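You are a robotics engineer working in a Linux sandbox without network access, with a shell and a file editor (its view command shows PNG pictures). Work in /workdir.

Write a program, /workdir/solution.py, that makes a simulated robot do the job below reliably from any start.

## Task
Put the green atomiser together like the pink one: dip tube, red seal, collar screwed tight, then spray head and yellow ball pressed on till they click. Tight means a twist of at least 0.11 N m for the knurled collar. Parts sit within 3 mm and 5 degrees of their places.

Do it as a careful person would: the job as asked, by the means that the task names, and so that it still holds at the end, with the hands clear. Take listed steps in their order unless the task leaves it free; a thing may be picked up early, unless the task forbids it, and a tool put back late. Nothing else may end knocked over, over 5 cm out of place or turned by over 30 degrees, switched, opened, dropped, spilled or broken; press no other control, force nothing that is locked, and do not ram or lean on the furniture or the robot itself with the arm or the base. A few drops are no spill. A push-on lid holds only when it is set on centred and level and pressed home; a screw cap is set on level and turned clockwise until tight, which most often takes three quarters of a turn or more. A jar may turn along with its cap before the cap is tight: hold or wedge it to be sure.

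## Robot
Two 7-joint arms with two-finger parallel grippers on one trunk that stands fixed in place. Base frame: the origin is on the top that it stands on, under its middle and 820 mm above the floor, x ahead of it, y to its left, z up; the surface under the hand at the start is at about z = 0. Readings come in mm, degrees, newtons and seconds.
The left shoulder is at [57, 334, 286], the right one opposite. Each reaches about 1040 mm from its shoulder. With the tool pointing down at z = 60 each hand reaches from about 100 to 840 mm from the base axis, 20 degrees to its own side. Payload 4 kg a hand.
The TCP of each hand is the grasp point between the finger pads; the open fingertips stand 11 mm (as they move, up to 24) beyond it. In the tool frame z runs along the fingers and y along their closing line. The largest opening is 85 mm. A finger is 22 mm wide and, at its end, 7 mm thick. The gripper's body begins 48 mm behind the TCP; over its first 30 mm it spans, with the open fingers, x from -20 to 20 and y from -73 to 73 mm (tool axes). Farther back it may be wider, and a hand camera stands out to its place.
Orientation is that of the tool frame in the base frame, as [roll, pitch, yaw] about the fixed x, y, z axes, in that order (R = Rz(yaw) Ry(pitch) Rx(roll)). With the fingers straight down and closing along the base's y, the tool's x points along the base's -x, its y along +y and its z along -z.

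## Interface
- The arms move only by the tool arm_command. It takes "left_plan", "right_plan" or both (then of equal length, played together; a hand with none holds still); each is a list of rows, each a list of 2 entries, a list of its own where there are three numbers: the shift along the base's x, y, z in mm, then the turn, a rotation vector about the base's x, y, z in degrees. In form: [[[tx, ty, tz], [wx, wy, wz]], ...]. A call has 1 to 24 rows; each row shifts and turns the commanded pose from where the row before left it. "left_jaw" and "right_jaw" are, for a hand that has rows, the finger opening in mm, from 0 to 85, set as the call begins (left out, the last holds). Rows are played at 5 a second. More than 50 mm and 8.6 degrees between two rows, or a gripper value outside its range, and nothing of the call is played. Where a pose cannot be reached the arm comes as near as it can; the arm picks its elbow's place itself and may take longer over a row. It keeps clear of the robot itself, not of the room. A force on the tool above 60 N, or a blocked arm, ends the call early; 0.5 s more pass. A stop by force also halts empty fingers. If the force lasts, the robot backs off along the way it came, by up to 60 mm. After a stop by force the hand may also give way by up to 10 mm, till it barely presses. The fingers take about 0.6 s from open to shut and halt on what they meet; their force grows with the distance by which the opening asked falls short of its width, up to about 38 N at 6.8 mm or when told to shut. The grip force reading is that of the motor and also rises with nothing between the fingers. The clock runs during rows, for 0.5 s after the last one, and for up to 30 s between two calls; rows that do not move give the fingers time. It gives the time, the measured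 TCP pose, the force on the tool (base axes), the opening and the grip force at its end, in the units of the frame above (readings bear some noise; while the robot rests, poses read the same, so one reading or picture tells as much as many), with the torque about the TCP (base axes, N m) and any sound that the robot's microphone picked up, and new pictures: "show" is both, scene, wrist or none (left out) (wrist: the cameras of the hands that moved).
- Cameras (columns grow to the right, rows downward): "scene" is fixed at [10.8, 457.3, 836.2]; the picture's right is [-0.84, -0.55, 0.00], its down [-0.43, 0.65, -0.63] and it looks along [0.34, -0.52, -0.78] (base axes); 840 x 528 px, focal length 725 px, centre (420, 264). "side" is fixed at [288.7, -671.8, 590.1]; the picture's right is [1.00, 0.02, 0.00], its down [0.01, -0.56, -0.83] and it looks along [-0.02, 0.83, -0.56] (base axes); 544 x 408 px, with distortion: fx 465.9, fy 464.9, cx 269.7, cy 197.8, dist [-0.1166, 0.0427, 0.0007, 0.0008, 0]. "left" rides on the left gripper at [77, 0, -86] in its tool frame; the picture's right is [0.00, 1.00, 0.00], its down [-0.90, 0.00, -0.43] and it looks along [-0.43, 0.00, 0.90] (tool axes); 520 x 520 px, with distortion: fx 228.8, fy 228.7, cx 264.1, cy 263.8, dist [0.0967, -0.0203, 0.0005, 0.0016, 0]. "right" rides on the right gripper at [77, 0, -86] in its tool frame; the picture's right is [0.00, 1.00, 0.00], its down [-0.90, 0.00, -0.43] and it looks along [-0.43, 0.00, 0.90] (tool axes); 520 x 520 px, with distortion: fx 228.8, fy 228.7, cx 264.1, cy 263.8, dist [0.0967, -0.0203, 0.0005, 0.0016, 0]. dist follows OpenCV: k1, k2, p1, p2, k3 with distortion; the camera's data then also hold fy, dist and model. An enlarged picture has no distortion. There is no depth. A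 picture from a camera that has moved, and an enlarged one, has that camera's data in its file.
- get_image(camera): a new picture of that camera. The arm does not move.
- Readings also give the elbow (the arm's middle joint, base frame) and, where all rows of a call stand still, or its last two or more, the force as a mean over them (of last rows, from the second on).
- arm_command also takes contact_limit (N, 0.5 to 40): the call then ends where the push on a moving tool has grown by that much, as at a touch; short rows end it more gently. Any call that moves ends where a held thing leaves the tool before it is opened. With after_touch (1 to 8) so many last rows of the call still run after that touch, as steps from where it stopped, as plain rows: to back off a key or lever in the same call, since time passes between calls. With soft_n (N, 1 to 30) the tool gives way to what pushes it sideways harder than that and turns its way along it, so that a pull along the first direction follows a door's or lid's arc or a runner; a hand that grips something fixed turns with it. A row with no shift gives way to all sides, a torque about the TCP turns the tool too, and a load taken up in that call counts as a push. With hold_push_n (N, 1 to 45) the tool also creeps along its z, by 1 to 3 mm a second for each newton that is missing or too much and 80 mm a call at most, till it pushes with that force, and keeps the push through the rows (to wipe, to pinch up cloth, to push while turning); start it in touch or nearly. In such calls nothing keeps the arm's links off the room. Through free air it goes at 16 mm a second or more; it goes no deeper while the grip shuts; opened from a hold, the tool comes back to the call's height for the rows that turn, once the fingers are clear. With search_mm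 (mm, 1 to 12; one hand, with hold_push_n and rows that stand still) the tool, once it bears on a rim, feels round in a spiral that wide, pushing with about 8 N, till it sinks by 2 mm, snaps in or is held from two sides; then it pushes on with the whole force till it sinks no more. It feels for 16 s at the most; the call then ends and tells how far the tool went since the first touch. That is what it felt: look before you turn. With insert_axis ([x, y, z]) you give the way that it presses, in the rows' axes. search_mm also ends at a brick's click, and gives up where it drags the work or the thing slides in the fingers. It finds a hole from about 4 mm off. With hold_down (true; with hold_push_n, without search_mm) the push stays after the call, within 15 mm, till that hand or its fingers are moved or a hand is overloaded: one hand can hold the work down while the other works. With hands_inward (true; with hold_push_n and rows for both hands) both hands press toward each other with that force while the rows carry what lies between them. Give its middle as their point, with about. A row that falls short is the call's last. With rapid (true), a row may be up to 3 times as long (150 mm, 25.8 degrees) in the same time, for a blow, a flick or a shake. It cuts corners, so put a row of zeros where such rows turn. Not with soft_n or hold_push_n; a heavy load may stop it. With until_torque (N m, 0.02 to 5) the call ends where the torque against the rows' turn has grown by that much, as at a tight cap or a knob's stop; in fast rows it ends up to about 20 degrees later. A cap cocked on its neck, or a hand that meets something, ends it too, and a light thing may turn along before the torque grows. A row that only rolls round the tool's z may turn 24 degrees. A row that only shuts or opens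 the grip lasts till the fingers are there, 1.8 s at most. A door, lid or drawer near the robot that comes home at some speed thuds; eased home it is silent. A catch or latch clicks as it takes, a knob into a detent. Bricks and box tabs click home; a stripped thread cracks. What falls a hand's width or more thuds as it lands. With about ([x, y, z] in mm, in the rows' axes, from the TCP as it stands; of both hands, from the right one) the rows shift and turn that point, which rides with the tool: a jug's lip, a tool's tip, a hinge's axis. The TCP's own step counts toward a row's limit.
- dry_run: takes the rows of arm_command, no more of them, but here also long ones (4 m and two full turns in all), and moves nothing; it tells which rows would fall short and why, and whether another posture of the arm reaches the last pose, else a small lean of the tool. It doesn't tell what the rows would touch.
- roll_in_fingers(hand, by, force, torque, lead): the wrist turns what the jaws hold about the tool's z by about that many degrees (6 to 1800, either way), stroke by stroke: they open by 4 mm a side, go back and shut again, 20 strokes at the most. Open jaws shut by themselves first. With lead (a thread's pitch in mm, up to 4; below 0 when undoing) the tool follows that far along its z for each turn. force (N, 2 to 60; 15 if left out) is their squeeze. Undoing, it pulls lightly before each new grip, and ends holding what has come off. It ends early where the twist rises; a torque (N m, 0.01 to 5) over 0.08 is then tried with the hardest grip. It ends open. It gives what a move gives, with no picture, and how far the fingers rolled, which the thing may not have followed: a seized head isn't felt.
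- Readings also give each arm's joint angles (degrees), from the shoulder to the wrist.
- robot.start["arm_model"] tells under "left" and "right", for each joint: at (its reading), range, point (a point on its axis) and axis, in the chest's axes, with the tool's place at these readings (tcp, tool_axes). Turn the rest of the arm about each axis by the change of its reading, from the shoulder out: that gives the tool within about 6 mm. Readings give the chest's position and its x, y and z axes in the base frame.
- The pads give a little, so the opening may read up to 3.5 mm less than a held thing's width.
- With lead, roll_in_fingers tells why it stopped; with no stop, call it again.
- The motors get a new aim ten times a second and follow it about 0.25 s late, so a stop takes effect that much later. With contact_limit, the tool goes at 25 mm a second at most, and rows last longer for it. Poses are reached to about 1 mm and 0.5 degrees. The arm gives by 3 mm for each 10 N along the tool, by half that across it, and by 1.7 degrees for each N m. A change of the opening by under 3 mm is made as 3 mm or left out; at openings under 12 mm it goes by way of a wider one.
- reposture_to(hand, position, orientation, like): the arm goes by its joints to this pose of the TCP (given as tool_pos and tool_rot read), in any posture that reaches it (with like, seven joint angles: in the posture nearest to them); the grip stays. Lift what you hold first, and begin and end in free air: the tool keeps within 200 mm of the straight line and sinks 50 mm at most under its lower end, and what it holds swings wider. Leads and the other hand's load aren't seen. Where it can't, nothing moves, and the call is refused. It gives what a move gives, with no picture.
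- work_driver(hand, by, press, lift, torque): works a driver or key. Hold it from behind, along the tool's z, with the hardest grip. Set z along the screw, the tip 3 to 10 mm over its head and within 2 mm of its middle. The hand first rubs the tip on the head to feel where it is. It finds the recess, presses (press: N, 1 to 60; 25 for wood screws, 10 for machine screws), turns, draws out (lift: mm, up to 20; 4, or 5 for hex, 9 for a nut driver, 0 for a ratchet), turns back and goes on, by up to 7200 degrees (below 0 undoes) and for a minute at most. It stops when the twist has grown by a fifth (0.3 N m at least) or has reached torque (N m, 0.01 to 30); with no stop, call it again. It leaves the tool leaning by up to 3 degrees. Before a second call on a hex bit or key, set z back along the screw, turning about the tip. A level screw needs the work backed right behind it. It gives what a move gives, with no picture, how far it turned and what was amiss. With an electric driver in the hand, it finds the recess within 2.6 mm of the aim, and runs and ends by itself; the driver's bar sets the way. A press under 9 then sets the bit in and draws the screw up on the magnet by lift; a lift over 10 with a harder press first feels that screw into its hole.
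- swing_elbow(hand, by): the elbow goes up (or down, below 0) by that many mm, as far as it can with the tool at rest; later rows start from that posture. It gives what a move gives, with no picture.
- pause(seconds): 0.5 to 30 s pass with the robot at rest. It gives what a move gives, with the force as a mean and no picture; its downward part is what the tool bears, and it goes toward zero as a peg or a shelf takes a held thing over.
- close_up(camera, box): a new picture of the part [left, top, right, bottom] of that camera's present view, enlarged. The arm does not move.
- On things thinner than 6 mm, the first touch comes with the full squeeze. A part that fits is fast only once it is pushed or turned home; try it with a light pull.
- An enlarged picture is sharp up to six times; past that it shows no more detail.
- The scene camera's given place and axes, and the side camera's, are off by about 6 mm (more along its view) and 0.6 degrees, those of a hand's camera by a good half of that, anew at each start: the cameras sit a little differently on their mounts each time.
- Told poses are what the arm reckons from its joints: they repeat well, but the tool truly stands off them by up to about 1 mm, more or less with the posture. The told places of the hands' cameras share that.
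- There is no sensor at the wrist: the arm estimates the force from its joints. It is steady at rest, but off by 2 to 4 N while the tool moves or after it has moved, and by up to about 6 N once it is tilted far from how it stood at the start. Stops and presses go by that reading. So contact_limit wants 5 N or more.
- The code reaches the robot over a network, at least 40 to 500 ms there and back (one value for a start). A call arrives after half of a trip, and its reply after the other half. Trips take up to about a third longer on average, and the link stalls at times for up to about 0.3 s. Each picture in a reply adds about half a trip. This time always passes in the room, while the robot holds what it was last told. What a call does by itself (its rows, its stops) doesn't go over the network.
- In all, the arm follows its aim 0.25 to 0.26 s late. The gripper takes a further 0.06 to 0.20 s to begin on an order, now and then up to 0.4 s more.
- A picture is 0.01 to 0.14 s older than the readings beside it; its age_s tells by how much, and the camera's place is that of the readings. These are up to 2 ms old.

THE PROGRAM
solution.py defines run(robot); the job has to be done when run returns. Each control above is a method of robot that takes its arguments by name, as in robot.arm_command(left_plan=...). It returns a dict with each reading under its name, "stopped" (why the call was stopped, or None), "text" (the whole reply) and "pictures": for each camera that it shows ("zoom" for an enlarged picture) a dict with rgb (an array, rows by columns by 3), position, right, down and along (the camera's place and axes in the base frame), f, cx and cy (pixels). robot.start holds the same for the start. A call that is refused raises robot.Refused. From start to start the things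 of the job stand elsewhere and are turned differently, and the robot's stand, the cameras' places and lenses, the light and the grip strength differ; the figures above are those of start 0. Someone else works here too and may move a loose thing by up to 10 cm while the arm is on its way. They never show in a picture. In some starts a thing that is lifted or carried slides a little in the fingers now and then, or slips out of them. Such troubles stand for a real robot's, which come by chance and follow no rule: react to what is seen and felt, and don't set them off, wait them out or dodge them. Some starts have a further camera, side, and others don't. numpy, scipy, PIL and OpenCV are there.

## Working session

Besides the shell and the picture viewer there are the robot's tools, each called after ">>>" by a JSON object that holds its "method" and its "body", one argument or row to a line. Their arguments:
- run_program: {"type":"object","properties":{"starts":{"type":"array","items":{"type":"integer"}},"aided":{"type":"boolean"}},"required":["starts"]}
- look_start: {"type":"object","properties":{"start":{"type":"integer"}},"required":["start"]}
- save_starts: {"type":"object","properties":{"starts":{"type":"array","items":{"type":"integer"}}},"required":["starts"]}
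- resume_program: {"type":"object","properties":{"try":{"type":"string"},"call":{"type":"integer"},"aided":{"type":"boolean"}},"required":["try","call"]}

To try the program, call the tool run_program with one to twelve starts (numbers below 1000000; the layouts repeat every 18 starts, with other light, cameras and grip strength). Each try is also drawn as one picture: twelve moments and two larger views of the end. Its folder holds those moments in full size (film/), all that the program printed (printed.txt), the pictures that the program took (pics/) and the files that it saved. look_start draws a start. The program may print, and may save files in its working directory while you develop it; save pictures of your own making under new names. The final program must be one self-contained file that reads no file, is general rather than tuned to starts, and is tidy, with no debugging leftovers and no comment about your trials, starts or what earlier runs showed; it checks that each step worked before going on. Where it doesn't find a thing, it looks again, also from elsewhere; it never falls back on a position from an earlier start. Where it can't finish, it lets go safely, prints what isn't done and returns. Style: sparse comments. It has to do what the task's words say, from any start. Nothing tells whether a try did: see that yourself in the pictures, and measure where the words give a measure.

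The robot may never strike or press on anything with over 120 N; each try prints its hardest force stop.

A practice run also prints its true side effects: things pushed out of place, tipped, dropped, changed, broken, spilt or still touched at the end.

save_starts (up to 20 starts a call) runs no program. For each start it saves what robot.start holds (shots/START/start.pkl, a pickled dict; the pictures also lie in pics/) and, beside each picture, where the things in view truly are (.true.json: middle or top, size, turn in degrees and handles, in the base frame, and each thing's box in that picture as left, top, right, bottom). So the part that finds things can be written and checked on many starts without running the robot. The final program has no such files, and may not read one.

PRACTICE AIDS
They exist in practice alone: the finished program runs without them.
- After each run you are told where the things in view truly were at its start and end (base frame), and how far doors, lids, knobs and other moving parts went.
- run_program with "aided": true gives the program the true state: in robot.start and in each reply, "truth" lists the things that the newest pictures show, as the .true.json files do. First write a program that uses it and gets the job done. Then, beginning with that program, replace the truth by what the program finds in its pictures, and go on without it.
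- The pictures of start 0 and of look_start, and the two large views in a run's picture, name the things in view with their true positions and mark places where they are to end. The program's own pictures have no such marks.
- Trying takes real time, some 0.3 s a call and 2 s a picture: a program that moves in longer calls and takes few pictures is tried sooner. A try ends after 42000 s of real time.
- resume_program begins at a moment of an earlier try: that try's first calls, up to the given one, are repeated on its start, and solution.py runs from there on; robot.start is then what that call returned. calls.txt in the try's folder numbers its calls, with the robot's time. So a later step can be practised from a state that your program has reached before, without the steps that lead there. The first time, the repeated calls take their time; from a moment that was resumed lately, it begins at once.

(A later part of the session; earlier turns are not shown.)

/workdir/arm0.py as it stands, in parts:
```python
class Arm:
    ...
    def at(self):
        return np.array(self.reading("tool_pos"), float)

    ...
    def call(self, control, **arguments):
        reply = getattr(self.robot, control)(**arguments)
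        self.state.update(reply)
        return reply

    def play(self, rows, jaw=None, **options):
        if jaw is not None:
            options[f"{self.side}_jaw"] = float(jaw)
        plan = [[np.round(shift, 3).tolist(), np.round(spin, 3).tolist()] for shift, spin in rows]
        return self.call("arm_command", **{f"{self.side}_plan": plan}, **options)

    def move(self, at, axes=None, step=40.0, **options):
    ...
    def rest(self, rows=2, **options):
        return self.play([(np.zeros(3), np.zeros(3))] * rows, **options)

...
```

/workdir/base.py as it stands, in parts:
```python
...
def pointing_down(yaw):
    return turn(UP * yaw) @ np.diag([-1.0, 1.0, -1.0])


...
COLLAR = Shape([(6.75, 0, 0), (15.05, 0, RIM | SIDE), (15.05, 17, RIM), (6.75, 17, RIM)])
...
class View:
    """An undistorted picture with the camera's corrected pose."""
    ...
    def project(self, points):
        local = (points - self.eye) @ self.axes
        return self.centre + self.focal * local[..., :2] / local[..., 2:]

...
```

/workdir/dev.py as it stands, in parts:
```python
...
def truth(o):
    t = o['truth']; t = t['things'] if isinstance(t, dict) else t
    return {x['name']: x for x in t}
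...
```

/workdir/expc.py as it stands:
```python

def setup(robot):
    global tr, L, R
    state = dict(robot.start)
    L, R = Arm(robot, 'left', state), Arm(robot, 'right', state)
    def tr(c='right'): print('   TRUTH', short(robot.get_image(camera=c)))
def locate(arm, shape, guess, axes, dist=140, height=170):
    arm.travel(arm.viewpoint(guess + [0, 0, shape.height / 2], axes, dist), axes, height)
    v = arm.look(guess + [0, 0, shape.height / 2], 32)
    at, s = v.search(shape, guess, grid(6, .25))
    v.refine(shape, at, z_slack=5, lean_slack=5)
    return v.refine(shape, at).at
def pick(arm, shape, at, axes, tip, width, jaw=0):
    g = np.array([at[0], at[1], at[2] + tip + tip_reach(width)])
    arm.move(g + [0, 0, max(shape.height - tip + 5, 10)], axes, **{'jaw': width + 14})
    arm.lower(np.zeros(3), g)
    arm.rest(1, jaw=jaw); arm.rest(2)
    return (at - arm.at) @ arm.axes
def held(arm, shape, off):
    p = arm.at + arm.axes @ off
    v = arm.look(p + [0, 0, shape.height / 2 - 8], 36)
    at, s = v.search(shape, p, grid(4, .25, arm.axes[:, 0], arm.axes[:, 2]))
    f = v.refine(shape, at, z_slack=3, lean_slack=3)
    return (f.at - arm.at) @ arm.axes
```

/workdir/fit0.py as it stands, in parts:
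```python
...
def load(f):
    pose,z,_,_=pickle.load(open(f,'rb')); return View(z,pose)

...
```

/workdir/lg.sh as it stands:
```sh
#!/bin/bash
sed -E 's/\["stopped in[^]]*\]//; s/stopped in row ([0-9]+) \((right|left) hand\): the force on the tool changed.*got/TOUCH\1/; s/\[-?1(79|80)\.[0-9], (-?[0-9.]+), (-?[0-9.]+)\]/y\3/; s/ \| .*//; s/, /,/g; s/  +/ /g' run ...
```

```bash
cd /workdir; ./lg.sh 007 | grep -E "^mount|^cal" | cut -c1-150;  ./lg.sh 007 | sed -n '/^off/,$p' | sed "s/{'contact_limit': 10}/L/" | cut -c1-150 | head -75; tail -2 runs/007*/calls.txt
```

```text
cal Fit(at=array([284.46,-52.94, 85.47]),axis=array([0.,0.,1.]),support=0.9843600392341614)
cal Fit(at=array([285.24,-52.73, 85.52]),axis=array([ 0.,-0., 1.]),support=0.8843962550163269)
cal Fit(at=array([283.53,-49.68, 85.84]),axis=array([-0., 0., 1.]),support=0.9249807596206665)
cal Fit(at=array([279.81,-50.98, 85.47]),axis=array([-0., 0., 1.]),support=0.9926391839981079)
cal Fit(at=array([283.85,-49.76, 85.24]),axis=array([0.,0.,1.]),support=0.9843887090682983)
mount [ 3.34 -0.28 0.13 -0.06 -0.29 -0.13 282.4 -52.28 86. ] 0.8416255218587012
cal Fit(at=array([281.41,-48.95, 84.56]),axis=array([-0., 0., 1.]),support=0.9859668612480164)
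cal Fit(at=array([282.02,-48.45, 84.74]),axis=array([ 0.,-0., 1.]),support=0.910719096660614)
cal Fit(at=array([286.7 ,-50.42, 84.3 ]),axis=array([ 0.,-0., 1.]),support=0.8358871340751648)
cal Fit(at=array([285.21,-55.2 , 83.93]),axis=array([-0.,-0., 1.]),support=0.9408122301101685)
cal Fit(at=array([285.96,-49.79, 84.12]),axis=array([ 0.,-0., 1.]),support=0.9018765687942505)
mount [ 0.24 -4.2 -1.08 -0.2 -0.35 -0.06 283.21 -52.04 86. ] 0.33789069942022126
off [-0.15 -0.21 28.6 ]
55.3 r [333.8,169.6,161.3] y-150.0 F [-0.5,-0.4,-0.4] Tz 0.01 gap 11.9 38.8 
56.0 r [332.5,169.4,194.8] y-149.9 F [-1.5,1.1,0.2] Tz 0.11 gap 11.9 39.0 
58.6 r [283.5,-51.6,194.5] y-150.0 F [-0.7,0.0,0.6] Tz 0.02 gap 11.9 38.8 
59.3 r [284.0,-51.5,178.9] y-150.1 F [1.3,-1.5,-0.2] Tz 0.14 gap 11.9 39.1 
61.1 r L [282.0,-52.5,175.0] y-150.0 F [0.9,-0.9,0.0] Tz -0.01 gap 11.9 39.4 
61.9 r L [283.5,-51.6,172.5] y-150.0 F [0.6,-0.5,0.3] Tz 0.1 gap 11.9 38.4 
62.6 r L [282.6,-51.4,170.3] y-150.0 F [0.3,-2.2,0.2] Tz 0.12 gap 11.9 38.7 
65.4 r L [283.6,-51.7,128.1] y-150.0 F [1.7,-1.2,0.3] Tz 0.12 gap 11.9 38.7 
66.2 r L [284.0,-51.8,127.4] y-150.0 F [1.4,-0.6,-0.2] Tz 0.09 gap 11.9 38.8 
66.9 r L [282.8,-52.3,124.1] y-150.0 F [0.7,0.0,1.0] Tz 0.04 gap 11.9 39.0 
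67.9 r L [283.0,-52.0,116.8] y-150.0 F [0.9,-0.8,-0.6] Tz 0.04 gap 11.9 38.8 
68.7 r L [283.4,-51.6,114.3] y-150.0 F [0.9,-1.7,-0.3] Tz 0.07 gap 11.9 38.2 
69.4 r L [283.5,-51.5,114.3] y-150.0 F [0.7,-1.8,1.9] Tz 0.08 gap 11.9 38.9 
70.2 r L [283.6,-51.5,114.2] y-150.0 F [0.2,-1.7,6.4] Tz 0.07 gap 11.9 38.5 
70.9 r L [283.5,-51.5,114.1] y-150.0 F [1.2,-3.6,11.3] Tz 0.1 gap 11.9 39.1 
71.8 r L [283.4,-51.5,114.1] y-150.0 F [1.5,-2.6,12.8] Tz 0.05 gap 11.9 37.9 
72.5 r L [283.5,-51.5,114.1] y-149.9 F [0.8,-3.6,18.3] Tz 0.05 gap 11.9 38.4 
73.3 r L [283.5,-51.5,114.1] y-149.9 F [0.7,-2.5,20.2] Tz 0.06 gap 11.9 38.9 
74.1 r L [283.5,-51.5,114.1] y-149.9 F [-0.1,-3.2,24.7] Tz 0.06 gap 11.9 38.5 
74.8 r L [283.4,-51.5,114.0] y-149.8 F [0.3,-2.1,26.5] Tz 0.07 gap 11.9 39.0 
75.6 r L [283.3,-51.6,114.0] y-149.8 F [2.1,-1.8,28.0] Tz 0.11 gap 11.9 39.4 
76.4 r L [282.9,-51.9,113.3] y-149.8 F [1.4,-3.0,31.4] Tz 0.11 gap 11.9 39.2 
78.1 r {'right_jaw': 26.0} [282.9,-52.0,113.1] y-149.8 F [0.5,-2.6,0.1] Tz 0.08 gap 26.5 0.0 
78.8 r [279.3,-56.2,139.6] y-149.8 F [0.5,0.1,1.3] Tz 0.05 gap 26.5 0.2 
79.6 r [297.2,-43.2,138.4] y-149.8 F [-0.3,-1.9,-0.8] Tz 0.03 gap 26.5 0.0 
 fit v12 TUBE [283.13 -51.44 85.82] tool [15.84 0.05 52.72] lean [-0.38 -0.11] sup 0.76
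 fit v12 TUBE [283.05 -51.47 85.96] tool [15.93 0.06 52.58] lean [-0.01 0. ] sup 0.74
80.7 r [297.2,-42.7,170.2] y-149.8 F [-0.4,0.6,1.4] Tz -0.12 gap 26.5 0.0 
83.6 r [322.3,251.9,171.0] y-149.8 F [-0.1,-0.9,-0.6] Tz 0.05 gap 26.5 0.1 
85.5 r [320.2,252.1,64.7] y-149.8 F [-0.9,-1.5,0.4] Tz -0.06 gap 26.5 0.1 
 fit v13 SEAL [307.61 243.84 23.44] tool [14.75 -0.74 41.37] lean [-0.44 -0.18] sup 0.99
 fit v13 SEAL [307.41 243.71 23.89] tool [14.99 -0.74 40.91] lean [0. 0.] sup 0.99
87.1 r {'right_jaw': 34.0} [307.8,243.4,57.5] y-149.8 F [0.0,-0.4,0.3] Tz 0.03 gap 34.3 0.1 
88.1 r L [306.6,244.0,50.4] y-149.8 F [-1.0,-0.1,1.2] Tz 0.13 gap 34.3 0.0 
88.8 r L [308.0,243.1,48.3] y-149.8 F [-1.1,-0.8,1.6] Tz 0.04 gap 34.3 0.1 
89.6 r L [306.8,243.7,46.3] y-149.8 F [-0.1,-0.8,1.4] Tz 0.04 gap 34.3 0.1 
90.8 r {'right_jaw': 0.0} [307.3,244.5,47.7] y-149.8 F [-0.4,-0.9,3.1] Tz 0.0 gap 19.7 39.1 
91.7 r [307.3,244.5,47.7] y-149.8 F [-0.2,-0.6,3.1] Tz 0.0 gap 19.7 38.9 
off [ 0.14 -0.69 23.81]
92.7 r [307.2,244.2,66.6] y-149.8 F [0.0,-0.4,-0.5] Tz -0.01 gap 19.7 38.8 
93.8 r [307.3,244.1,171.0] y-149.8 F [2.7,-1.3,-0.6] Tz -0.07 gap 19.7 39.0 
96.2 r [282.1,-51.1,169.6] y-149.8 F [1.7,-1.2,1.2] Tz -0.05 gap 19.7 38.9 
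96.9 r [283.3,-51.3,142.9] y-149.8 F [0.3,-1.2,-0.7] Tz -0.07 gap 19.7 38.9 
 fit v14 SEAL [283.12 -51.48 119.2 ] tool [ 0.12 -0.03 23.7 ] lean [-1.54 1.43] sup 0.87
98.2 r L [283.5,-50.9,133.2] y-149.8 F [1.0,0.0,1.0] Tz -0.06 gap 19.7 38.8 
99.0 r L [283.4,-51.5,130.7] y-149.8 F [0.2,-0.3,0.4] Tz -0.01 gap 19.7 39.2 
99.8 r L [282.3,-50.9,129.5] y-149.8 F [-1.0,-0.9,0.3] Tz -0.01 gap 19.7 39.1 
100.5 r L [284.2,-51.2,128.0] y-149.8 F [-0.1,-0.7,1.1] Tz -0.01 gap 19.7 38.4 
101.3 r L [282.6,-51.5,125.6] y-149.8 F [0.7,-1.6,1.1] Tz -0.01 gap 19.7 38.8 
102.0 r L [282.7,-51.4,125.6] y-149.8 F [0.1,-2.6,5.6] Tz -0.03 gap 19.7 39.0 
102.8 r L [283.4,-51.1,125.3] y-149.8 F [-2.0,-2.7,9.9] Tz -0.07 gap 19.7 38.4 
103.5 r L [283.4,-51.0,125.3] y-149.8 F [-1.3,-4.0,12.2] Tz -0.07 gap 19.7 38.8 
104.3 r L [283.8,-50.7,124.2] y-149.8 F [-1.8,-2.2,14.3] Tz -0.02 gap 19.7 38.7 
105.5 r L [284.3,-50.3,115.8] y-149.8 F [-0.4,-0.7,18.0] Tz 0.14 gap 19.7 39.3 
106.2 r L [284.1,-50.4,113.2] y-149.8 F [0.5,0.7,17.3] Tz 0.19 gap 19.7 38.6 
107.0 r L [284.0,-50.9,111.6] y-149.8 F [1.4,2.2,17.3] Tz 0.2 gap 19.7 38.2 
107.8 r L [283.8,-51.0,111.5] y-149.9 F [3.1,2.1,19.5] Tz 0.23 gap 19.7 39.3 
108.5 r L [283.7,-51.2,111.5] y-149.9 F [2.7,1.9,23.7] Tz 0.21 gap 19.7 38.7 
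109.3 r L [283.5,-51.2,111.4] y-149.9 F [3.7,-0.1,28.6] Tz 0.2 gap 19.7 38.7 
110.0 r L [283.1,-51.3,111.6] y-149.9 F [3.4,1.0,29.6] Tz 0.17 gap 19.7 38.4 
110.8 r L [283.0,-51.3,111.1] y-149.9 F [3.8,0.0,33.5] Tz 0.2 gap 19.7 38.5 
111.6 r L [283.0,-51.3,110.9] y-149.9 F [3.4,0.8,37.0] Tz 0.13 gap 19.7 38.8 
112.3 r L [282.9,-51.4,110.7] y-149.9 F [3.1,0.2,39.9] Tz 0.1 gap 19.7 39.2 
113.1 r L [282.8,-51.5,110.5] y-149.9 F [2.9,1.0,42.8] Tz 0.15 gap 19.7 38.9 
113.8 r L [282.7,-51.5,110.4] y-149.9 F [2.7,0.6,45.5] Tz 0.14 gap 19.7 39.1 
115.0 r [282.7,-51.5,110.4] y-149.9 F [2.4,0.5,45.4] Tz 0.17 gap 19.7 38.6 
 fit v15 SEAL [282.81 -51.05 87.2 ] tool [ 0.28 0.13 23.2 ] lean [-0.29 -0.01] sup 0.67
 TRUTH p tube [282,-52,72] y-87 t0; k seal [282,-51,90] y-85 t0; collar [222,217,21] y-89 t0; y head [273,-137,26] y-89 t0; e ball [230,-212,36] y-89 
117.0 r {'right_jaw': 32.0} [282.6,-51.6,110.4] y-149.9 F [-0.5,-1.1,-2.1] Tz 0.14 gap 32.3 0.1 
117.8 r [276.2,-59.2,129.3] y-149.9 F [1.4,0.8,0.8] Tz -0.12 gap 32.3 0.0 
 TRUTH p tube [282,-53,72] y-85 t0; k seal [282,-52,90] y-83 t0; collar [222,217,21] y-89 t0; y head [273,-137,26] y-89 t0; e ball [230,-212,36] y-89 
118.6 r [297.8,-42.3,129.4] y-149.9 F [0.7,-0.3,-0.2] Tz 0.0 gap 32.3 0.1 
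119.4 r [297.6,-42.6,129.5] y-149.9 F [0.4,-0.4,0.0] Tz 0.0 gap 32.3 0.0 
 fit v16 SEAL [283.09 -51.96 87.32] tool [17.18 -0.82 42.21] lean [-0.23 -0.25] sup 0.68
133 146.5 s close_up
134 146.7 s get_image
```

```bash
cd /workdir; cat > exp2.py <<'E'

def run(robot):
    state = dict(robot.start)
    Arm.call = _call
    L, R = Arm(robot, 'left', state), Arm(robot, 'right', state)
    A = pointing_down(30)
    R.move([283, -52, 200], A)
    aim = R.at.copy()
    rng = np.random.default_rng(0)
    def go(rows, **k):
        R.play([(np.array(r, float), np.zeros(3)) for r in rows], **k); aim[:] += np.sum(rows, 0)
        return R.at - aim
    def rep(name, out): print(name, ' '.join(str(np.round(x, 1).tolist()).replace(' ', '') for x in out), 'mean', np.mean(out, 0), 'sd', np.std(out, 0))
    rep('down2', [go([[0, 0, -2]]) for i in range(14)])
    rep('up5', [go([[0, 0, 5]]) for i in range(10)])
    rep('down1.2', [go([[0, 0, -1.2]]) for i in range(14)])
    rep('down0.4', [go([[0, 0, -0.4]]) for i in range(12)])
    rep('bounce', [go([[0, 0, 4], [0, 0, -4]]) for i in range(10)])
    rep('push rows', [go([[0, 0, -2]], soft_n=25) for i in range(10)])
    rep('side', [go([[0.3, 0, 0]], soft_n=25) for i in range(8)])
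    out = []
    for i in range(10):
        p = R.at; o = R.rest(2, hold_push_n=12); out.append(R.at - p)
        R.move(p)
    rep('creep', out)
    print(o['text'])
E
cat base.py arm0.py dev.py exp2.py > solution.py
cat > t8.py <<'E'
import pickle,numpy as np,cv2
exec(open('base.py').read())
d=pickle.load(open('runs/007_start8/view014.pkl','rb')); e=pickle.load(open('runs/005_start8/view008.pkl','rb'))
ims=[]
for d in (d,e):
    v=View.__new__(View); v.__dict__.update(d)
    im=cv2.resize(v.rgb[...,::-1],None,fx=2,fy=2,interpolation=cv2.INTER_CUBIC); g=d['gap']/2
    f=lambda q: tuple(np.round(2*v.project(v.tool_at+v.tool_axes@np.array(q,float))+.5).astype(int).tolist())
    for s in(1,-1):
        for z in (20,22,24,26): cv2.line(im,f((11,s*g,z)),f((11,s*(g+12),z)),(255,255,0),1)
        cv2.line(im,f((11,s*g,24)),f((11,s*g,-13)),(0,255,0),1); cv2.line(im,f((-11,s*g,24)),f((-11,s*g,-13)),(0,255,0),1)
    ims.append(im[250:950,170:870])
cv2.imwrite('v/a.png',np.hstack(ims))
E
python3 t8.py
```

```text
(no output)
```

>>> {"method": "run_program", "body": {
  "starts": [8]
}}

```text
start 8: the program ran to its end; ended at 80 s after 99 calls; force stops 0; side effects: none; picture: runs/008_start8/film.png
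truly, at the start (base frame, mm): dip tube middle [333.0, 169.0, 56.0], turned -89.0 degrees; neck seal middle [307.0, 243.0, 26.0], turned -89.0 degrees; knurled collar middle [222.0, 217.0, 21.0], turned -89.0 degrees; spray head middle [273.0, -137.0, 26.0], turned -89.0 degrees; squeeze ball middle [230.0, -212.0, 36.0], turned -89.0 degrees; wax warmer plug middle [630.0, 209.0, 260.0], turned -89.0 degrees; make-up lamp switch middle [635.0, -80.0, 375.0], turned to 50.0 degrees (shut 0.0, open 50.0); nail lamp button middle [524.0, -118.0, 109.0], slid to -0.0 (shut 0.0, open 3.0); toothbrush charger plug middle [638.0, -190.0, 260.0], turned -89.0 degrees; nail lamp plug middle [634.0, 10.0, 260.0], turned -89.0 degrees; roller heater lid middle [494.0, 372.0, 102.0], turned to -0.0 degrees (shut 0.0, open 95.0); wax heat dial middle [401.0, 145.0, 40.0], turned to 0.0 degrees (shut 0.0, open 140.0); finished pink atomiser middle [335.0, -206.0, 92.0], turned -89.0 degrees; green atomiser bottle middle [282.0, -52.0, 49.0], turned -89.0 degrees; wax warmer middle [489.0, 147.0, 38.0], turned -89.0 degrees; roller heater switch middle [425.0, 296.0, 28.0], turned to -0.0 degrees (shut 0.0, open 50.0)
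truly, at the end (base frame, mm): dip tube middle [333.0, 169.0, 56.0], turned -89.0 degrees; neck seal middle [307.0, 243.0, 26.0], turned -89.0 degrees; knurled collar middle [222.0, 217.0, 21.0], turned -89.0 degrees; spray head middle [273.0, -137.0, 26.0], turned -89.0 degrees; squeeze ball middle [230.0, -212.0, 36.0], turned -89.0 degrees; green atomiser bottle middle [282.0, -52.0, 49.0], turned -89.0 degrees; atomiser work board middle [276.0, 18.0, 35.0], turned -89.0 degrees; finished pink atomiser middle [335.0, -206.0, 92.0], turned -89.0 degrees; wax warmer plug middle [630.0, 209.0, 260.0], turned -89.0 degrees; nail lamp button middle [524.0, -118.0, 109.0], slid to -0.0 (shut 0.0, open 3.0); wax heat dial middle [401.0, 145.0, 40.0], turned to 0.0 degrees (shut 0.0, open 140.0); nail lamp middle [503.0, -63.0, 53.0], turned -89.0 degrees; nail lamp plug middle [634.0, 10.0, 260.0], turned -89.0 degrees; roller heater lid middle [494.0, 372.0, 102.0], turned to -0.0 degrees (shut 0.0, open 95.0); wax warmer middle [489.0, 147.0, 38.0], turned -89.0 degrees; roller heater switch middle [425.0, 296.0, 28.0], turned to -0.0 degrees (shut 0.0, open 50.0)
truly, parts that move: make-up lamp switch turns from 0 (shut) to 50 (open) degrees: 50 at the start, 50 to 50 on the way, 50 at the end; nail lamp button slides from 0 (shut) to 3 (open) mm: -0 at the start, -0 to -0 on the way, -0 at the end; roller heater lid turns from 0 (shut) to 95 (open) degrees: -0 at the start, -0 to -0 on the way, -0 at the end; wax heat dial turns from 0 (shut) to 140 (open) degrees: 0 at the start, 0 to 0 on the way, 0 at the end; roller heater switch turns from 0 (shut) to 50 (open) degrees: -0 at the start, -0 to -0 on the way, -0 at the end
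0.3,0.1,-0.5] [0.6,-0.1,-0.5] [0.3,-0.1,-0.8] [0.3,0.0,0.2] [0.4,0.2,-0.2] [0.5,0.0,-0.4] [0.4,0.3,-0.5] [0.5,0.3,-0.5] [0.1,0.1,-0.5] mean [ 0.37  0.15 -0.41] sd [0.12 0.18 0.23]
up5 [0.1,0.2,-0.5] [0.2,-0.1,-0.5] [0.1,-0.1,0.2] [0.2,0.1,-0.3] [0.5,-0.1,-0.5] [0.4,-0.5,-0.7] [0.6,-0.3,0.0] [0.5,-0.7,-0.4] [0.9,0.1,-0.2] [0.7,0.1,-0.1] mean [ 0.42 -0.13 -0.3 ] sd [0.26 0.28 0.26]
down1.2 [0.7,-0.1,0.0] [0.7,-0.1,-0.1] [0.6,0.0,0.1] [0.9,0.1,-0.7] [0.6,0.1,-0.7] [0.7,0.0,-0.6] [0.6,-0.2,-0.4] [0.5,-0.1,-0.1] [0.7,-0.2,-0.4] [0.6,-0.2,-0.1] [0.8,0.0,0.2] [0.7,-0.1,-0.0] [0.6,-0.1,-0.2] [0.6,-0.1,-0.1] mean [ 0.66 -0.07 -0.22] sd [0.1  0.1  0.28]
down0.4 [0.5,-0.1,-0.8] [0.6,-0.1,-0.3] [0.6,-0.1,0.1] [0.5,-0.1,-0.7] [0.6,0.0,-0.1] [0.6,-0.1,0.2] [0.6,0.0,-0.6] [0.6,0.1,-0.1] [0.5,-0.1,-0.8] [0.5,0.0,-0.3] [0.5,0.0,0.1] [0.6,0.0,-0.6] mean [ 0.56 -0.04 -0.33] sd [0.05 0.06 0.35]
bounce [0.6,0.2,-0.4] [0.6,0.3,-0.8] [0.4,0.3,-0.7] [0.4,0.4,-0.5] [0.5,0.5,-0.1] [0.5,0.5,-0.1] [0.3,0.5,-0.2] [0.3,0.4,-0.7] [1.0,-0.2,-0.2] [0.8,0.0,-0.4] mean [ 0.54  0.29 -0.41] sd [0.21 0.22 0.25]
push rows [0.2,0.4,-0.2] [0.3,0.7,-0.4] [0.2,-0.4,-0.7] [0.0,0.0,-0.2] [0.1,0.2,-0.6] [-0.1,0.2,0.1] [-0.1,0.1,-0.0] [-0.1,0.2,-0.1] [0.6,0.0,-0.6] [0.4,0.2,-0.7] mean [ 0.15  0.16 -0.34] sd [0.22 0.27 0.28]
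side [0.1,0.2,-0.5] [0.9,-0.3,-0.5] [0.4,-0.2,-0.6] [0.1,-0.2,-0.6] [-0.2,-0.2,-0.6] [0.6,-0.6,-0.5] [0.1,-0.5,-0.6] [0.3,0.3,-0.8] mean [ 0.29 -0.19 -0.59] sd [0.32 0.29 0.09]
creep [0.2,0.3,-6.5] [0.3,-0.1,-10.1] [-0.8,0.3,-8.9] [0.2,0.7,-9.7] [-0.5,0.0,-10.4] [0.2,0.4,-9.9] [-0.5,-0.6,-10.0] [0.4,0.6,-11.1] [0.1,0.3,-10.5] [0.0,-0.1,-9.1] mean [-0.04  0.18 -9.62] sd [0.39 0.37 1.21]
t: 79.6
left_tool_pos: [410.3, 207.5, 358.7]
left_tool_rot: [-180.0, 0.0, 180.0]
left_force: [0.1, -0.3, 0.3]
left_mean force: [0.07, -0.31, 0.2]
left_ft_torque: [0.04, 0.0, -0.01]
left_finger_gap: 85.3
left_grip_force: 0.0
left_joint angles: [-5.0, 9.9, -29.1, 87.5, 4.8, 83.9, 155.7]
left_elbow: [128.0, 342.0, 701.0]
right_tool_pos: [284.5, -54.2, 171.3]
right_tool_rot: [179.9, -0.1, -149.9]
right_force: [-0.7, -1.8, -0.3]
right_mean force: [-0.05, -0.8, -0.16]
right_ft_torque: [0.31, 0.01, 0.11]
right_finger_gap: 85.3
right_grip_force: 0.0
right_joint angles: [29.3, 19.0, -27.0, 114.1, 11.1, 49.4, 147.8]
right_elbow: [180.0, -270.0, 684.8]
right joints allow a turn about the tool's z of: [360.0, -90.0]
chest position: [0.1, 0.0, 285.7]
chest axes: [[1.0, 0.0, 0.0], [0.0, 1.0, 0.0], [0.0, 0.0, 1.0]]
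```

View /workdir/v/a.png

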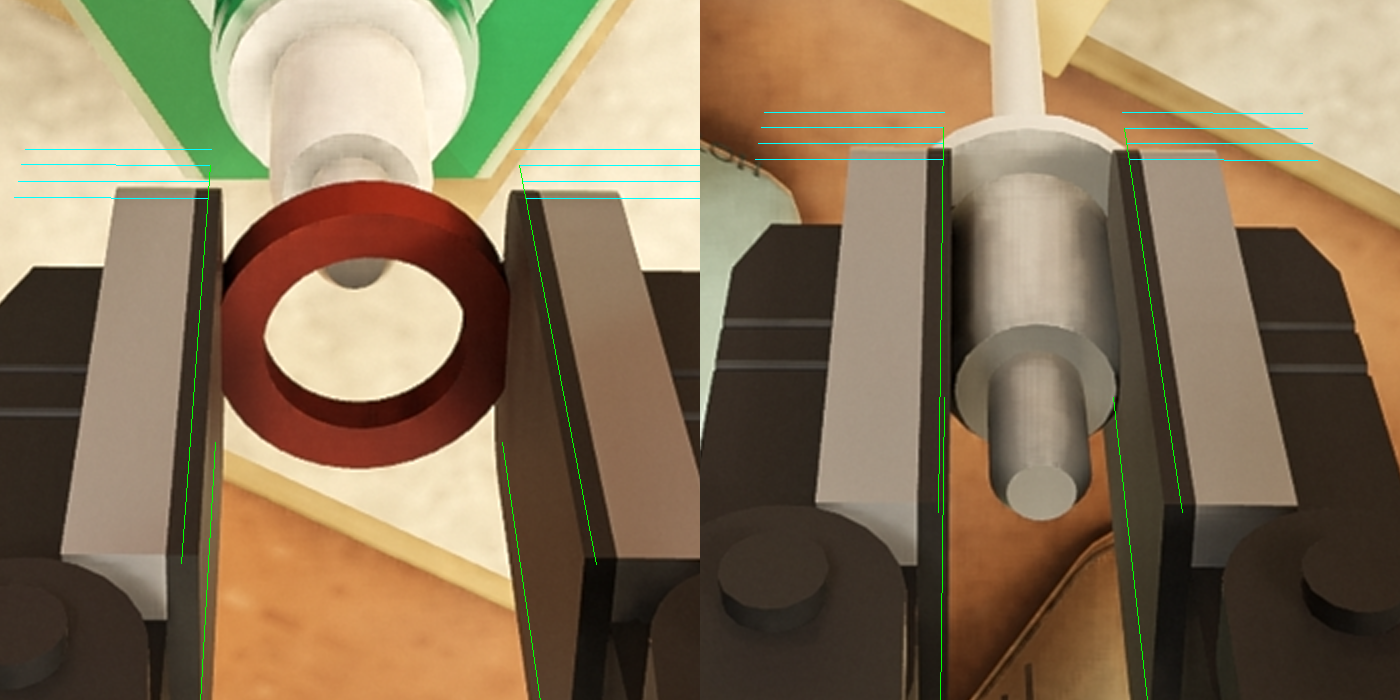

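```bash
cd /workdir; cat > exp3.py <<'E'

def run(robot):
    robot.start.update(robot.pause(seconds=0.5))
    setup(robot)
    R.mount = np.array([0.237549413291114, -4.198826966048809, -1.0818319980234734, -0.19749219423976014, -0.34940250908272197, -0.05783636116647385])
    off = np.array([-0.09, 0.01, 27.38])
    R.rest(3, hold_push_n=6); tr()
    for i in range(11):
        o = R.play([(np.zeros(3), np.array([0, 0, -15.]))] * 2, hold_push_n=6, until_torque=0.2)
        if i % 3 == 2 or o['stopped']: tr()
        if o['stopped']: break
    held(R, COLLAR, off)
    print(o['text'])
E
cat base.py arm0.py dev.py expc.py exp3.py > solution.py
```

```text
(no output)
```

>>> {"method": "resume_program", "body": {
  "try": "007_start8",
  "call": 134,
  "aided": true
}}

```text
start 8: the program ran to its end; ended at 165 s after 20 calls; force stops 0; side effects: atomiser collar is still touched; picture: runs/009_start8/film.png
truly, at the start (base frame, mm): dip tube middle [333.0, 169.0, 56.0], turned -89.0 degrees; neck seal middle [307.0, 243.0, 26.0], turned -89.0 degrees; knurled collar middle [222.0, 217.0, 21.0], turned -89.0 degrees; spray head middle [273.0, -137.0, 26.0], turned -89.0 degrees; squeeze ball middle [230.0, -212.0, 36.0], turned -89.0 degrees; wax warmer plug middle [630.0, 209.0, 260.0], turned -89.0 degrees; make-up lamp switch middle [635.0, -80.0, 375.0], turned to 50.0 degrees (shut 0.0, open 50.0); nail lamp button middle [524.0, -118.0, 109.0], slid to -0.0 (shut 0.0, open 3.0); toothbrush charger plug middle [638.0, -190.0, 260.0], turned -89.0 degrees; nail lamp plug middle [634.0, 10.0, 260.0], turned -89.0 degrees; roller heater lid middle [494.0, 372.0, 102.0], turned to -0.0 degrees (shut 0.0, open 95.0); wax heat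 dial middle [401.0, 145.0, 40.0], turned to 0.0 degrees (shut 0.0, open 140.0); finished pink atomiser middle [335.0, -206.0, 92.0], turned -89.0 degrees; green atomiser bottle middle [282.0, -52.0, 49.0], turned -89.0 degrees; wax warmer middle [489.0, 147.0, 38.0], turned -89.0 degrees; roller heater switch middle [425.0, 296.0, 28.0], turned to -0.0 degrees (shut 0.0, open 50.0)
truly, at the end (base frame, mm): dip tube middle [283.0, -52.0, 72.0], turned -86.0 degrees; neck seal middle [283.0, -52.0, 90.0], turned -84.0 degrees; knurled collar middle [283.0, -52.0, 91.0], turned -59.0 degrees; spray head middle [273.0, -137.0, 26.0], turned -89.0 degrees; squeeze ball middle [230.0, -212.0, 36.0], turned -89.0 degrees; green atomiser bottle middle [283.0, -52.0, 49.0], turned -90.0 degrees; atomiser work board middle [276.0, 18.0, 35.0], turned -89.0 degrees; finished pink atomiser middle [335.0, -206.0, 92.0], turned -89.0 degrees; wax heat dial middle [401.0, 145.0, 40.0], turned to 0.0 degrees (shut 0.0, open 140.0); nail lamp button middle [524.0, -118.0, 109.0], slid to -0.0 (shut 0.0, open 3.0); nail lamp middle [503.0, -63.0, 53.0], turned -89.0 degrees; ultrasonic cleaner lid middle [471.0, 617.0, 99.0], turned to -0.0 degrees (shut 0.0, open 100.0); wax warmer middle [489.0, 147.0, 38.0], turned -89.0 degrees; hair dryer switch middle [321.0, 417.0, 48.0], turned to -0.0 degrees (shut 0.0, open 50.0); hot roller middle [327.0, 474.0, 30.0], turned 91.0 degrees; roller heater lid middle [494.0, 372.0, 102.0], turned to -0.0 degrees (shut 0.0, open 95.0)
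truly, parts that move: make-up lamp switch turns from 0 (shut) to 50 (open) degrees: 50 at the start, 50 to 50 on the way, 50 at the end; nail lamp button slides from 0 (shut) to 3 (open) mm: -0 at the start, -0 to -0 on the way, -0 at the end; roller heater lid turns from 0 (shut) to 95 (open) degrees: -0 at the start, -0 to -0 on the way, -0 at the end; wax heat dial turns from 0 (shut) to 140 (open) degrees: 0 at the start, 0 to 0 on the way, 0 at the end; roller heater switch turns from 0 (shut) to 50 (open) degrees: -0 at the start, -0 to -0 on the way, -0 at the end; lavender oil bottle pump slides from 0 (shut) to 14 (open) mm: -0 at the start, -0 to -0 on the way, -0 at the end; oil diffuser lid turns from 0 (shut) to 100 (open) degrees: -0 at the start, -0 to -0 on the way, -0 at the end; diffuser button slides from 0 (shut) to 3 (open) mm: -0 at the start, -0 to -0 on the way, -0 at the end
[283, -53, 72] y-86 t0; k seal [282, -52, 90] y-83 t0; collar [282, -52, 92] y-179 t0; y head [273, -137, 26] y-89 t0; e ball [230, -212, 36] y-89 t0; bottle [282, -52, 49] y-89 t0
155.5 r  {'hold_push_n': 6, 'until_torque': 0.2} [283.0, -52.4, 109.8] [-180.0, -0.2, 90.3] F [-0.8, -4.0, 9.3] Tz 0.13 gap 29.9 38.3  
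156.9 r  {'hold_push_n': 6, 'until_torque': 0.2} [282.8, -52.2, 109.7] [-179.9, -0.2, 60.1] F [-0.6, -1.3, 5.6] Tz 0.15 gap 29.9 38.3  
158.2 r  {'hold_push_n': 6, 'until_torque': 0.2} [282.6, -52.0, 109.5] [-179.9, -0.2, 30.2] F [-0.3, -1.7, 7.5] Tz 0.09 gap 29.9 38.8  
   TRUTH p tube [283, -52, 72] y-86 t0; k seal [282, -52, 90] y-83 t0; collar [282, -52, 91] y91 t0; y head [273, -137, 26] y-89 t0; e ball [230, -212, 36] y-89 t0; bottle [282, -52, 49] y-89 t0
159.6 r  {'hold_push_n': 6, 'until_torque': 0.2} [282.6, -51.6, 109.3] [-179.9, -0.2, 0.0] F [-0.4, -2.1, 3.1] Tz 0.11 gap 29.9 38.7  
161.0 r  {'hold_push_n': 6, 'until_torque': 0.2} [282.7, -51.4, 109.2] [-179.9, -0.2, -29.9] F [-1.6, -1.5, 2.9] Tz 0.15 gap 29.9 38.1  
162.3 r  {'hold_push_n': 6, 'until_torque': 0.2} [282.9, -51.2, 109.0] [-179.9, -0.1, -60.0] F [-2.4, -2.0, 5.9] Tz 0.1 gap 29.9 38.5  
   TRUTH p tube [283, -52, 72] y-86 t0; k seal [283, -52, 90] y-83 t0; collar [282, -52, 91] y1 t0; y head [273, -137, 26] y-89 t0; e ball [230, -212, 36] y-89 t0; bottle [282, -52, 49] y-90 t0
163.8 r  {'hold_push_n': 6, 'until_torque': 0.2} [283.1, -51.2, 108.8] [-179.9, -0.1, -89.8] F [0.4, 1.0, 5.6] Tz 0.08 gap 29.9 39.3  
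165.1 r  {'hold_push_n': 6, 'until_torque': 0.2} [283.4, -51.3, 108.7] [-179.9, 0.0, -119.7] F [-1.0, -0.2, 6.8] Tz 0.08 gap 29.9 38.3  
   fit v1 COLLAR [283.09 -51.16  81.37] tool [ 0.03  0.38 27.33] lean [-0.18 -0.56] sup 0.81
t: 165.1
left_tool_pos: [350.7, 519.8, 320.3]
left_tool_rot: [-179.9, 0.2, 180.0]
left_force: [-2.3, -1.1, 1.9]
left_ft_torque: [0.12, -0.42, -0.17]
left_finger_gap: 85.3
left_grip_force: 0.1
left_joint angles: [81.5, -32.8, 80.4, 99.7, 32.3, 86.8, 175.3]
left_elbow: [38.0, 552.0, 642.9]
right_tool_pos: [283.4, -51.3, 108.7]
right_tool_rot: [-179.9, 0.0, -119.7]
right_force: [-1.0, -0.2, 6.8]
right_ft_torque: [0.12, 0.09, 0.08]
right_finger_gap: 29.9
right_grip_force: 38.3
right_joint angles: [100.7, 44.7, 77.2, 121.3, -52.4, 59.8, -115.0]
right_elbow: [13.9, -33.0, 581.0]
right joints allow a turn about the tool's z of: [70.0, -360.0]
chest position: [0.1, 0.0, 285.7]
chest axes: [[1.0, 0.0, 0.0001], [0.0, 1.0, 0.0], [-0.0001, 0.0, 1.0]]
```

```bash
cd /workdir; ./lg.sh 009 | cut -c1-220 | head -30
```

```text
149.2 r {'hold_push_n': 6} [283.1,-52.0,110.5] y-149.9 F [-1.7,-1.3,5.1] Tz 0.06 gap 29.9 38.5 
 TRUTH p tube [283,-53,72] y-85 t0; k seal [282,-53,90] y-83 t0; collar [282,-52,92] y-89 t0; y head [273,-137,26] y-89 t0; e ball [230,-212,36] y-89 t0; bottle [282,-52,49] y-89 t0
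151.4 r {'hold_push_n': 6,'until_torque': 0.2} [283.2,-52.2,110.3] y-179.7 F [-0.1,-0.4,7.2] Tz -0.01 gap 29.9 38.7 
152.7 r {'hold_push_n': 6,'until_torque': 0.2} [283.2,-52.4,110.1] y150.2 F [-1.1,-2.2,8.0] Tz 0.04 gap 29.9 38.8 
154.0 r {'hold_push_n': 6,'until_torque': 0.2} [283.0,-52.5,110.0] y120.3 F [-0.2,-0.6,6.6] Tz 0.06 gap 29.9 38.8 
 TRUTH p tube [283,-53,72] y-86 t0; k seal [282,-52,90] y-83 t0; collar [282,-52,92] y-179 t0; y head [273,-137,26] y-89 t0; e ball [230,-212,36] y-89 t0; bottle [282,-52,49] y-89 t0
155.5 r {'hold_push_n': 6,'until_torque': 0.2} [283.0,-52.4,109.8] y90.3 F [-0.8,-4.0,9.3] Tz 0.13 gap 29.9 38.3 
156.9 r {'hold_push_n': 6,'until_torque': 0.2} [282.8,-52.2,109.7] y60.1 F [-0.6,-1.3,5.6] Tz 0.15 gap 29.9 38.3 
158.2 r {'hold_push_n': 6,'until_torque': 0.2} [282.6,-52.0,109.5] y30.2 F [-0.3,-1.7,7.5] Tz 0.09 gap 29.9 38.8 
 TRUTH p tube [283,-52,72] y-86 t0; k seal [282,-52,90] y-83 t0; collar [282,-52,91] y91 t0; y head [273,-137,26] y-89 t0; e ball [230,-212,36] y-89 t0; bottle [282,-52,49] y-89 t0
159.6 r {'hold_push_n': 6,'until_torque': 0.2} [282.6,-51.6,109.3] y0.0 F [-0.4,-2.1,3.1] Tz 0.11 gap 29.9 38.7 
161.0 r {'hold_push_n': 6,'until_torque': 0.2} [282.7,-51.4,109.2] y-29.9 F [-1.6,-1.5,2.9] Tz 0.15 gap 29.9 38.1 
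162.3 r {'hold_push_n': 6,'until_torque': 0.2} [282.9,-51.2,109.0] y-60.0 F [-2.4,-2.0,5.9] Tz 0.1 gap 29.9 38.5 
 TRUTH p tube [283,-52,72] y-86 t0; k seal [283,-52,90] y-83 t0; collar [282,-52,91] y1 t0; y head [273,-137,26] y-89 t0; e ball [230,-212,36] y-89 t0; bottle [282,-52,49] y-90 t0
163.8 r {'hold_push_n': 6,'until_torque': 0.2} [283.1,-51.2,108.8] y-89.8 F [0.4,1.0,5.6] Tz 0.08 gap 29.9 39.3 
165.1 r {'hold_push_n': 6,'until_torque': 0.2} [283.4,-51.3,108.7] y-119.7 F [-1.0,-0.2,6.8] Tz 0.08 gap 29.9 38.3 
 fit v1 COLLAR [283.09 -51.16 81.37] tool [ 0.03 0.38 27.33] lean [-0.18 -0.56] sup 0.81
t: 165.1
left_tool_pos: [350.7,519.8,320.3]
left_tool_rot: y180.0
left_force: [-2.3,-1.1,1.9]
left_ft_torque: [0.12,-0.42,-0.17]
left_finger_gap: 85.3
left_grip_force: 0.1
left_joint angles: [81.5,-32.8,80.4,99.7,32.3,86.8,175.3]
left_elbow: [38.0,552.0,642.9]
right_tool_pos: [283.4,-51.3,108.7]
right_tool_rot: y-119.7
right_force: [-1.0,-0.2,6.8]
right_ft_torque: [0.12,0.09,0.08]
```

```bash
cd /workdir; cat > exp3.py <<'E'

def run(robot):
    robot.start.update(robot.pause(seconds=0.5))
    setup(robot)
    R.mount = np.array([0.237549413291114, -4.198826966048809, -1.0818319980234734, -0.19749219423976014, -0.34940250908272197, -0.05783636116647385])
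    off = np.array([-0.09, 0.01, 27.38])
    R.rest(3, hold_push_n=6)
    o = R.play([(np.zeros(3), np.array([0, 0, -15.]))] * 8, hold_push_n=6); tr()
    R.rest(1, jaw=40)
    o = R.play([(np.zeros(3), np.array([0, 0, 15.]))] * 6)
    for i in range(4):
        o = R.call('roll_in_fingers', hand='right', by=500, force=20, torque=0.2, lead=2); tr()
        print([k for k in o if not k.startswith(('left', 'right'))])
        held(R, COLLAR, off)
E
cat base.py arm0.py dev.py expc.py exp3.py > solution.py
```

```text
(no output)
```

>>> {"method": "resume_program", "body": {
  "try": "007_start8",
  "call": 134,
  "aided": true
}}

```text
start 8: the program ran to its end; ended at 260 s after 20 calls; force stops 0; side effects: none; picture: runs/010_start8/film.png
truly, at the start (base frame, mm): dip tube middle [333.0, 169.0, 56.0], turned -89.0 degrees; neck seal middle [307.0, 243.0, 26.0], turned -89.0 degrees; knurled collar middle [222.0, 217.0, 21.0], turned -89.0 degrees; spray head middle [273.0, -137.0, 26.0], turned -89.0 degrees; squeeze ball middle [230.0, -212.0, 36.0], turned -89.0 degrees; wax warmer plug middle [630.0, 209.0, 260.0], turned -89.0 degrees; make-up lamp switch middle [635.0, -80.0, 375.0], turned to 50.0 degrees (shut 0.0, open 50.0); nail lamp button middle [524.0, -118.0, 109.0], slid to -0.0 (shut 0.0, open 3.0); toothbrush charger plug middle [638.0, -190.0, 260.0], turned -89.0 degrees; nail lamp plug middle [634.0, 10.0, 260.0], turned -89.0 degrees; roller heater lid middle [494.0, 372.0, 102.0], turned to -0.0 degrees (shut 0.0, open 95.0); wax heat dial middle [401.0, 145.0, 40.0], turned to 0.0 degrees (shut 0.0, open 140.0); finished pink atomiser middle [335.0, -206.0, 92.0], turned -89.0 degrees; green atomiser bottle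 middle [282.0, -52.0, 49.0], turned -89.0 degrees; wax warmer middle [489.0, 147.0, 38.0], turned -89.0 degrees; roller heater switch middle [425.0, 296.0, 28.0], turned to -0.0 degrees (shut 0.0, open 50.0)
truly, at the end (base frame, mm): dip tube middle [282.0, -52.0, 72.0], turned -87.0 degrees; neck seal middle [281.0, -52.0, 90.0], turned -85.0 degrees; knurled collar middle [282.0, -52.0, 86.0], turned -107.0 degrees; spray head middle [273.0, -137.0, 26.0], turned -89.0 degrees; squeeze ball middle [230.0, -212.0, 36.0], turned -89.0 degrees; green atomiser bottle middle [282.0, -52.0, 49.0], turned -90.0 degrees; atomiser work board middle [276.0, 18.0, 35.0], turned -89.0 degrees; finished pink atomiser middle [335.0, -206.0, 92.0], turned -89.0 degrees; wax heat dial middle [401.0, 145.0, 40.0], turned to 0.0 degrees (shut 0.0, open 140.0); nail lamp button middle [524.0, -118.0, 109.0], slid to -0.0 (shut 0.0, open 3.0); nail lamp middle [503.0, -63.0, 53.0], turned -89.0 degrees; ultrasonic cleaner lid middle [471.0, 617.0, 99.0], turned to -0.0 degrees (shut 0.0, open 100.0); wax warmer middle [489.0, 147.0, 38.0], turned -89.0 degrees; hair dryer switch middle [321.0, 417.0, 48.0], turned to -0.0 degrees (shut 0.0, open 50.0); hot roller middle [327.0, 474.0, 30.0], turned 91.0 degrees; roller heater lid middle [494.0, 372.0, 102.0], turned to -0.0 degrees (shut 0.0, open 95.0)
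truly, parts that move: make-up lamp switch turns from 0 (shut) to 50 (open) degrees: 50 at the start, 50 to 50 on the way, 50 at the end; nail lamp button slides from 0 (shut) to 3 (open) mm: -0 at the start, -0 to -0 on the way, -0 at the end; roller heater lid turns from 0 (shut) to 95 (open) degrees: -0 at the start, -0 to -0 on the way, -0 at the end; wax heat dial turns from 0 (shut) to 140 (open) degrees: 0 at the start, 0 to 0 on the way, 0 at the end; roller heater switch turns from 0 (shut) to 50 (open) degrees: -0 at the start, -0 to -0 on the way, -0 at the end; ultrasonic cleaner lid turns from 0 (shut) to 100 (open) degrees: -0 at the start, -0 to -0 on the way, -0 at the end; hair dryer switch turns from 0 (shut) to 50 (open) degrees: -0 at the start, -0 to -0 on the way, -0 at the end; cleaner start button slides from 0 (shut) to 3 (open) mm: -0 at the start, -0 to -0 on the way, -0 at the end
 4']
   TRUTH p tube [282, -52, 72] y-88 t0; collar [282, -52, 89] y10 t0; y head [273, -137, 26] y-89 t0; e ball [230, -212, 36] y-89 t0; bottle [282, -52, 49] y-92 t0
['stopped', 'text', 't', 'chest position', 'chest axes', 'fingers rolled', 'strokes', 'truth', 'pictures']
   fit v1 COLLAR [282.94 -52.45  79.79] tool [-0.21  0.28 25.81] lean [0.08 0.25] sup 0.86
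236.3 r roll_in_fingers {'by': 500, 'force': 20, 'torque': 0.2, 'lead': 2} [283.4, -52.2, 104.0] [-180.0, 0.5, -24.7] F [1.1, -0.7, 0.8] Tz -0.03 gap 45.2 0.1 the twist at the wrist rose to the torque asked for ['fingers rolled: 471.0', 'strokes: 5', 'stopped: the twist at the wrist rose to the torque asked for']
   TRUTH p tube [281, -52, 72] y-89 t0; k seal [281, -52, 90] y-86 t0; collar [282, -52, 86] y-101 t0; y head [273, -137, 26] y-89 t0; e ball [230, -212, 36] y-89 t0; bottle [282, -52, 49] y-92 t0
['stopped', 'text', 't', 'chest position', 'chest axes', 'fingers rolled', 'strokes', 'truth', 'pictures']
   fit v2 COLLAR [282.67 -52.35  77.25] tool [-0.36  0.44 26.76] lean [ 0.08 -0.1 ] sup 0.86
247.9 r roll_in_fingers {'by': 500, 'force': 20, 'torque': 0.2, 'lead': 2} [283.4, -52.4, 104.0] [-180.0, 0.5, -31.7] F [0.4, -0.9, 0.4] Tz -0.04 gap 44.5 0.0 the twist at the wrist rose to the torque asked for ['fingers rolled: 2.0', 'strokes: 2', 'stopped: the twist at the wrist rose to the torque asked for']
   TRUTH p tube [282, -53, 72] y-87 t0; k seal [281, -52, 90] y-85 t0; collar [282, -52, 86] y-105 t0; y head [273, -137, 26] y-89 t0; e ball [230, -212, 36] y-89 t0; bottle [282, -52, 49] y-90 t0
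['stopped', 'text', 't', 'chest position', 'chest axes', 'fingers rolled', 'strokes', 'truth', 'pictures']
   fit v3 COLLAR [282.94 -52.65  77.1 ] tool [-0.02  0.45 26.9 ] lean [ 0.11 -0.04] sup 0.86
259.6 r roll_in_fingers {'by': 500, 'force': 20, 'torque': 0.2, 'lead': 2} [283.7, -52.5, 103.8] [-179.9, 0.4, -40.2] F [0.1, -1.7, -0.8] Tz -0.03 gap 43.5 0.0 the twist at the wrist rose to the torque asked for ['fingers rolled: 2.0', 'strokes: 2', 'stopped: the twist at the wrist rose to the torque asked for']
   TRUTH p tube [282, -52, 72] y-87 t0; k seal [281, -52, 90] y-85 t0; collar [282, -52, 86] y-107 t0; y head [273, -137, 26] y-89 t0; e ball [230, -212, 36] y-89 t0; bottle [282, -52, 49] y-90 t0
['stopped', 'text', 't', 'chest position', 'chest axes', 'fingers rolled', 'strokes', 'truth', 'pictures']
   fit v4 COLLAR [282.73 -51.99  77.17] tool [-0.88  0.28 26.64] lean [ 0.14 -0.17] sup 0.85
```

```bash
cd /workdir; ./lg.sh 010 | cut -c1-520 | head -12
```

```text
149.2 r {'hold_push_n': 6} [283.2,-52.0,110.7] y-149.9 F [-1.7,-1.3,5.1] Tz 0.06 gap 29.9 38.7 
152.8 r {'hold_push_n': 6} [282.9,-52.3,110.0] y90.0 F [-1.2,-1.7,6.8] Tz -0.01 gap 29.9 38.9 
 TRUTH p tube [283,-53,72] y-86 t0; collar [282,-52,92] y151 t0; y head [273,-137,26] y-89 t0; e ball [230,-212,36] y-89 t0; bottle [282,-52,49] y-89 t0
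154.3 r {'right_jaw': 40.0} [282.9,-52.3,109.9] y90.0 F [-0.5,-0.5,1.7] Tz 0.0 gap 40.1 0.1 
156.1 r [282.6,-51.8,108.0] y-179.5 F [1.9,-0.4,1.1] Tz -0.01 gap 40.1 0.0 
191.8 r roll_in_fingers {'by': 500,'force': 20,'torque': 0.2,'lead': 2} [283.1,-51.9,105.6] y39.8 F [-0.7,-0.3,0.1] Tz 0.04 gap 44.9 0.1 ['fingers rolled: 500.0','strokes: 4']
 TRUTH p tube [282,-52,72] y-88 t0; collar [282,-52,89] y10 t0; y head [273,-137,26] y-89 t0; e ball [230,-212,36] y-89 t0; bottle [282,-52,49] y-92 t0
['stopped','text','t','chest position','chest axes','fingers rolled','strokes','truth','pictures']
 fit v1 COLLAR [282.94 -52.45 79.79] tool [-0.21 0.28 25.81] lean [0.08 0.25] sup 0.86
236.3 r roll_in_fingers {'by': 500,'force': 20,'torque': 0.2,'lead': 2} [283.4,-52.2,104.0] y-24.7 F [1.1,-0.7,0.8] Tz -0.03 gap 45.2 0.1 the twist at the wrist rose to the torque asked for ['fingers rolled: 471.0','strokes: 5','stopped: the twist at the wrist rose to the torque asked for']
 TRUTH p tube [281,-52,72] y-89 t0; k seal [281,-52,90] y-86 t0; collar [282,-52,86] y-101 t0; y head [273,-137,26] y-89 t0; e ball [230,-212,36] y-89 t0; bottle [282,-52,49] y-92 t0
['stopped','text','t','chest position','chest axes','fingers rolled','strokes','truth','pictures']
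```

```bash
cd /workdir; cat > exp3.py <<'E'

def run(robot):
    robot.start.update(robot.pause(seconds=0.5))
    setup(robot)
    R.rest(3, hold_push_n=6)
    o = R.play([(np.zeros(3), np.array([0, 0, -15.]))] * 8, hold_push_n=6)
    R.rest(1, jaw=40)
    o = R.play([(np.zeros(3), np.array([0, 0, 15.]))] * 6)
    o = R.call('roll_in_fingers', hand='right', by=910, force=20, torque=0.2, lead=2)
    R.play([(np.zeros(3), np.array([0, 0, 15.]))] * 8)
    R.rest(1, jaw=0)
    Arm.call = _call
    for i in range(36):
        o = R.play([(np.zeros(3), np.array([0, 0, -2.]))] * 2 + [(np.zeros(3), np.zeros(3))] * 2)
        t = truth(robot.get_image(camera='right')) if i % 2 else {}
        print(4 * i + 4, o['right_tool_rot'][2], o['right_tool_pos'][2], o['right_ft_torque'][2], [t.get(k, {}).get('yaw') for k in ('knurled collar', 'green atomiser bottle')], [l for l in o['text'].split('\n') if not l.startswith(('left', 'right', 't:', 'chest', 'truth'))])
E
cat base.py arm0.py dev.py expc.py exp3.py > solution.py
```

```text
(no output)
```

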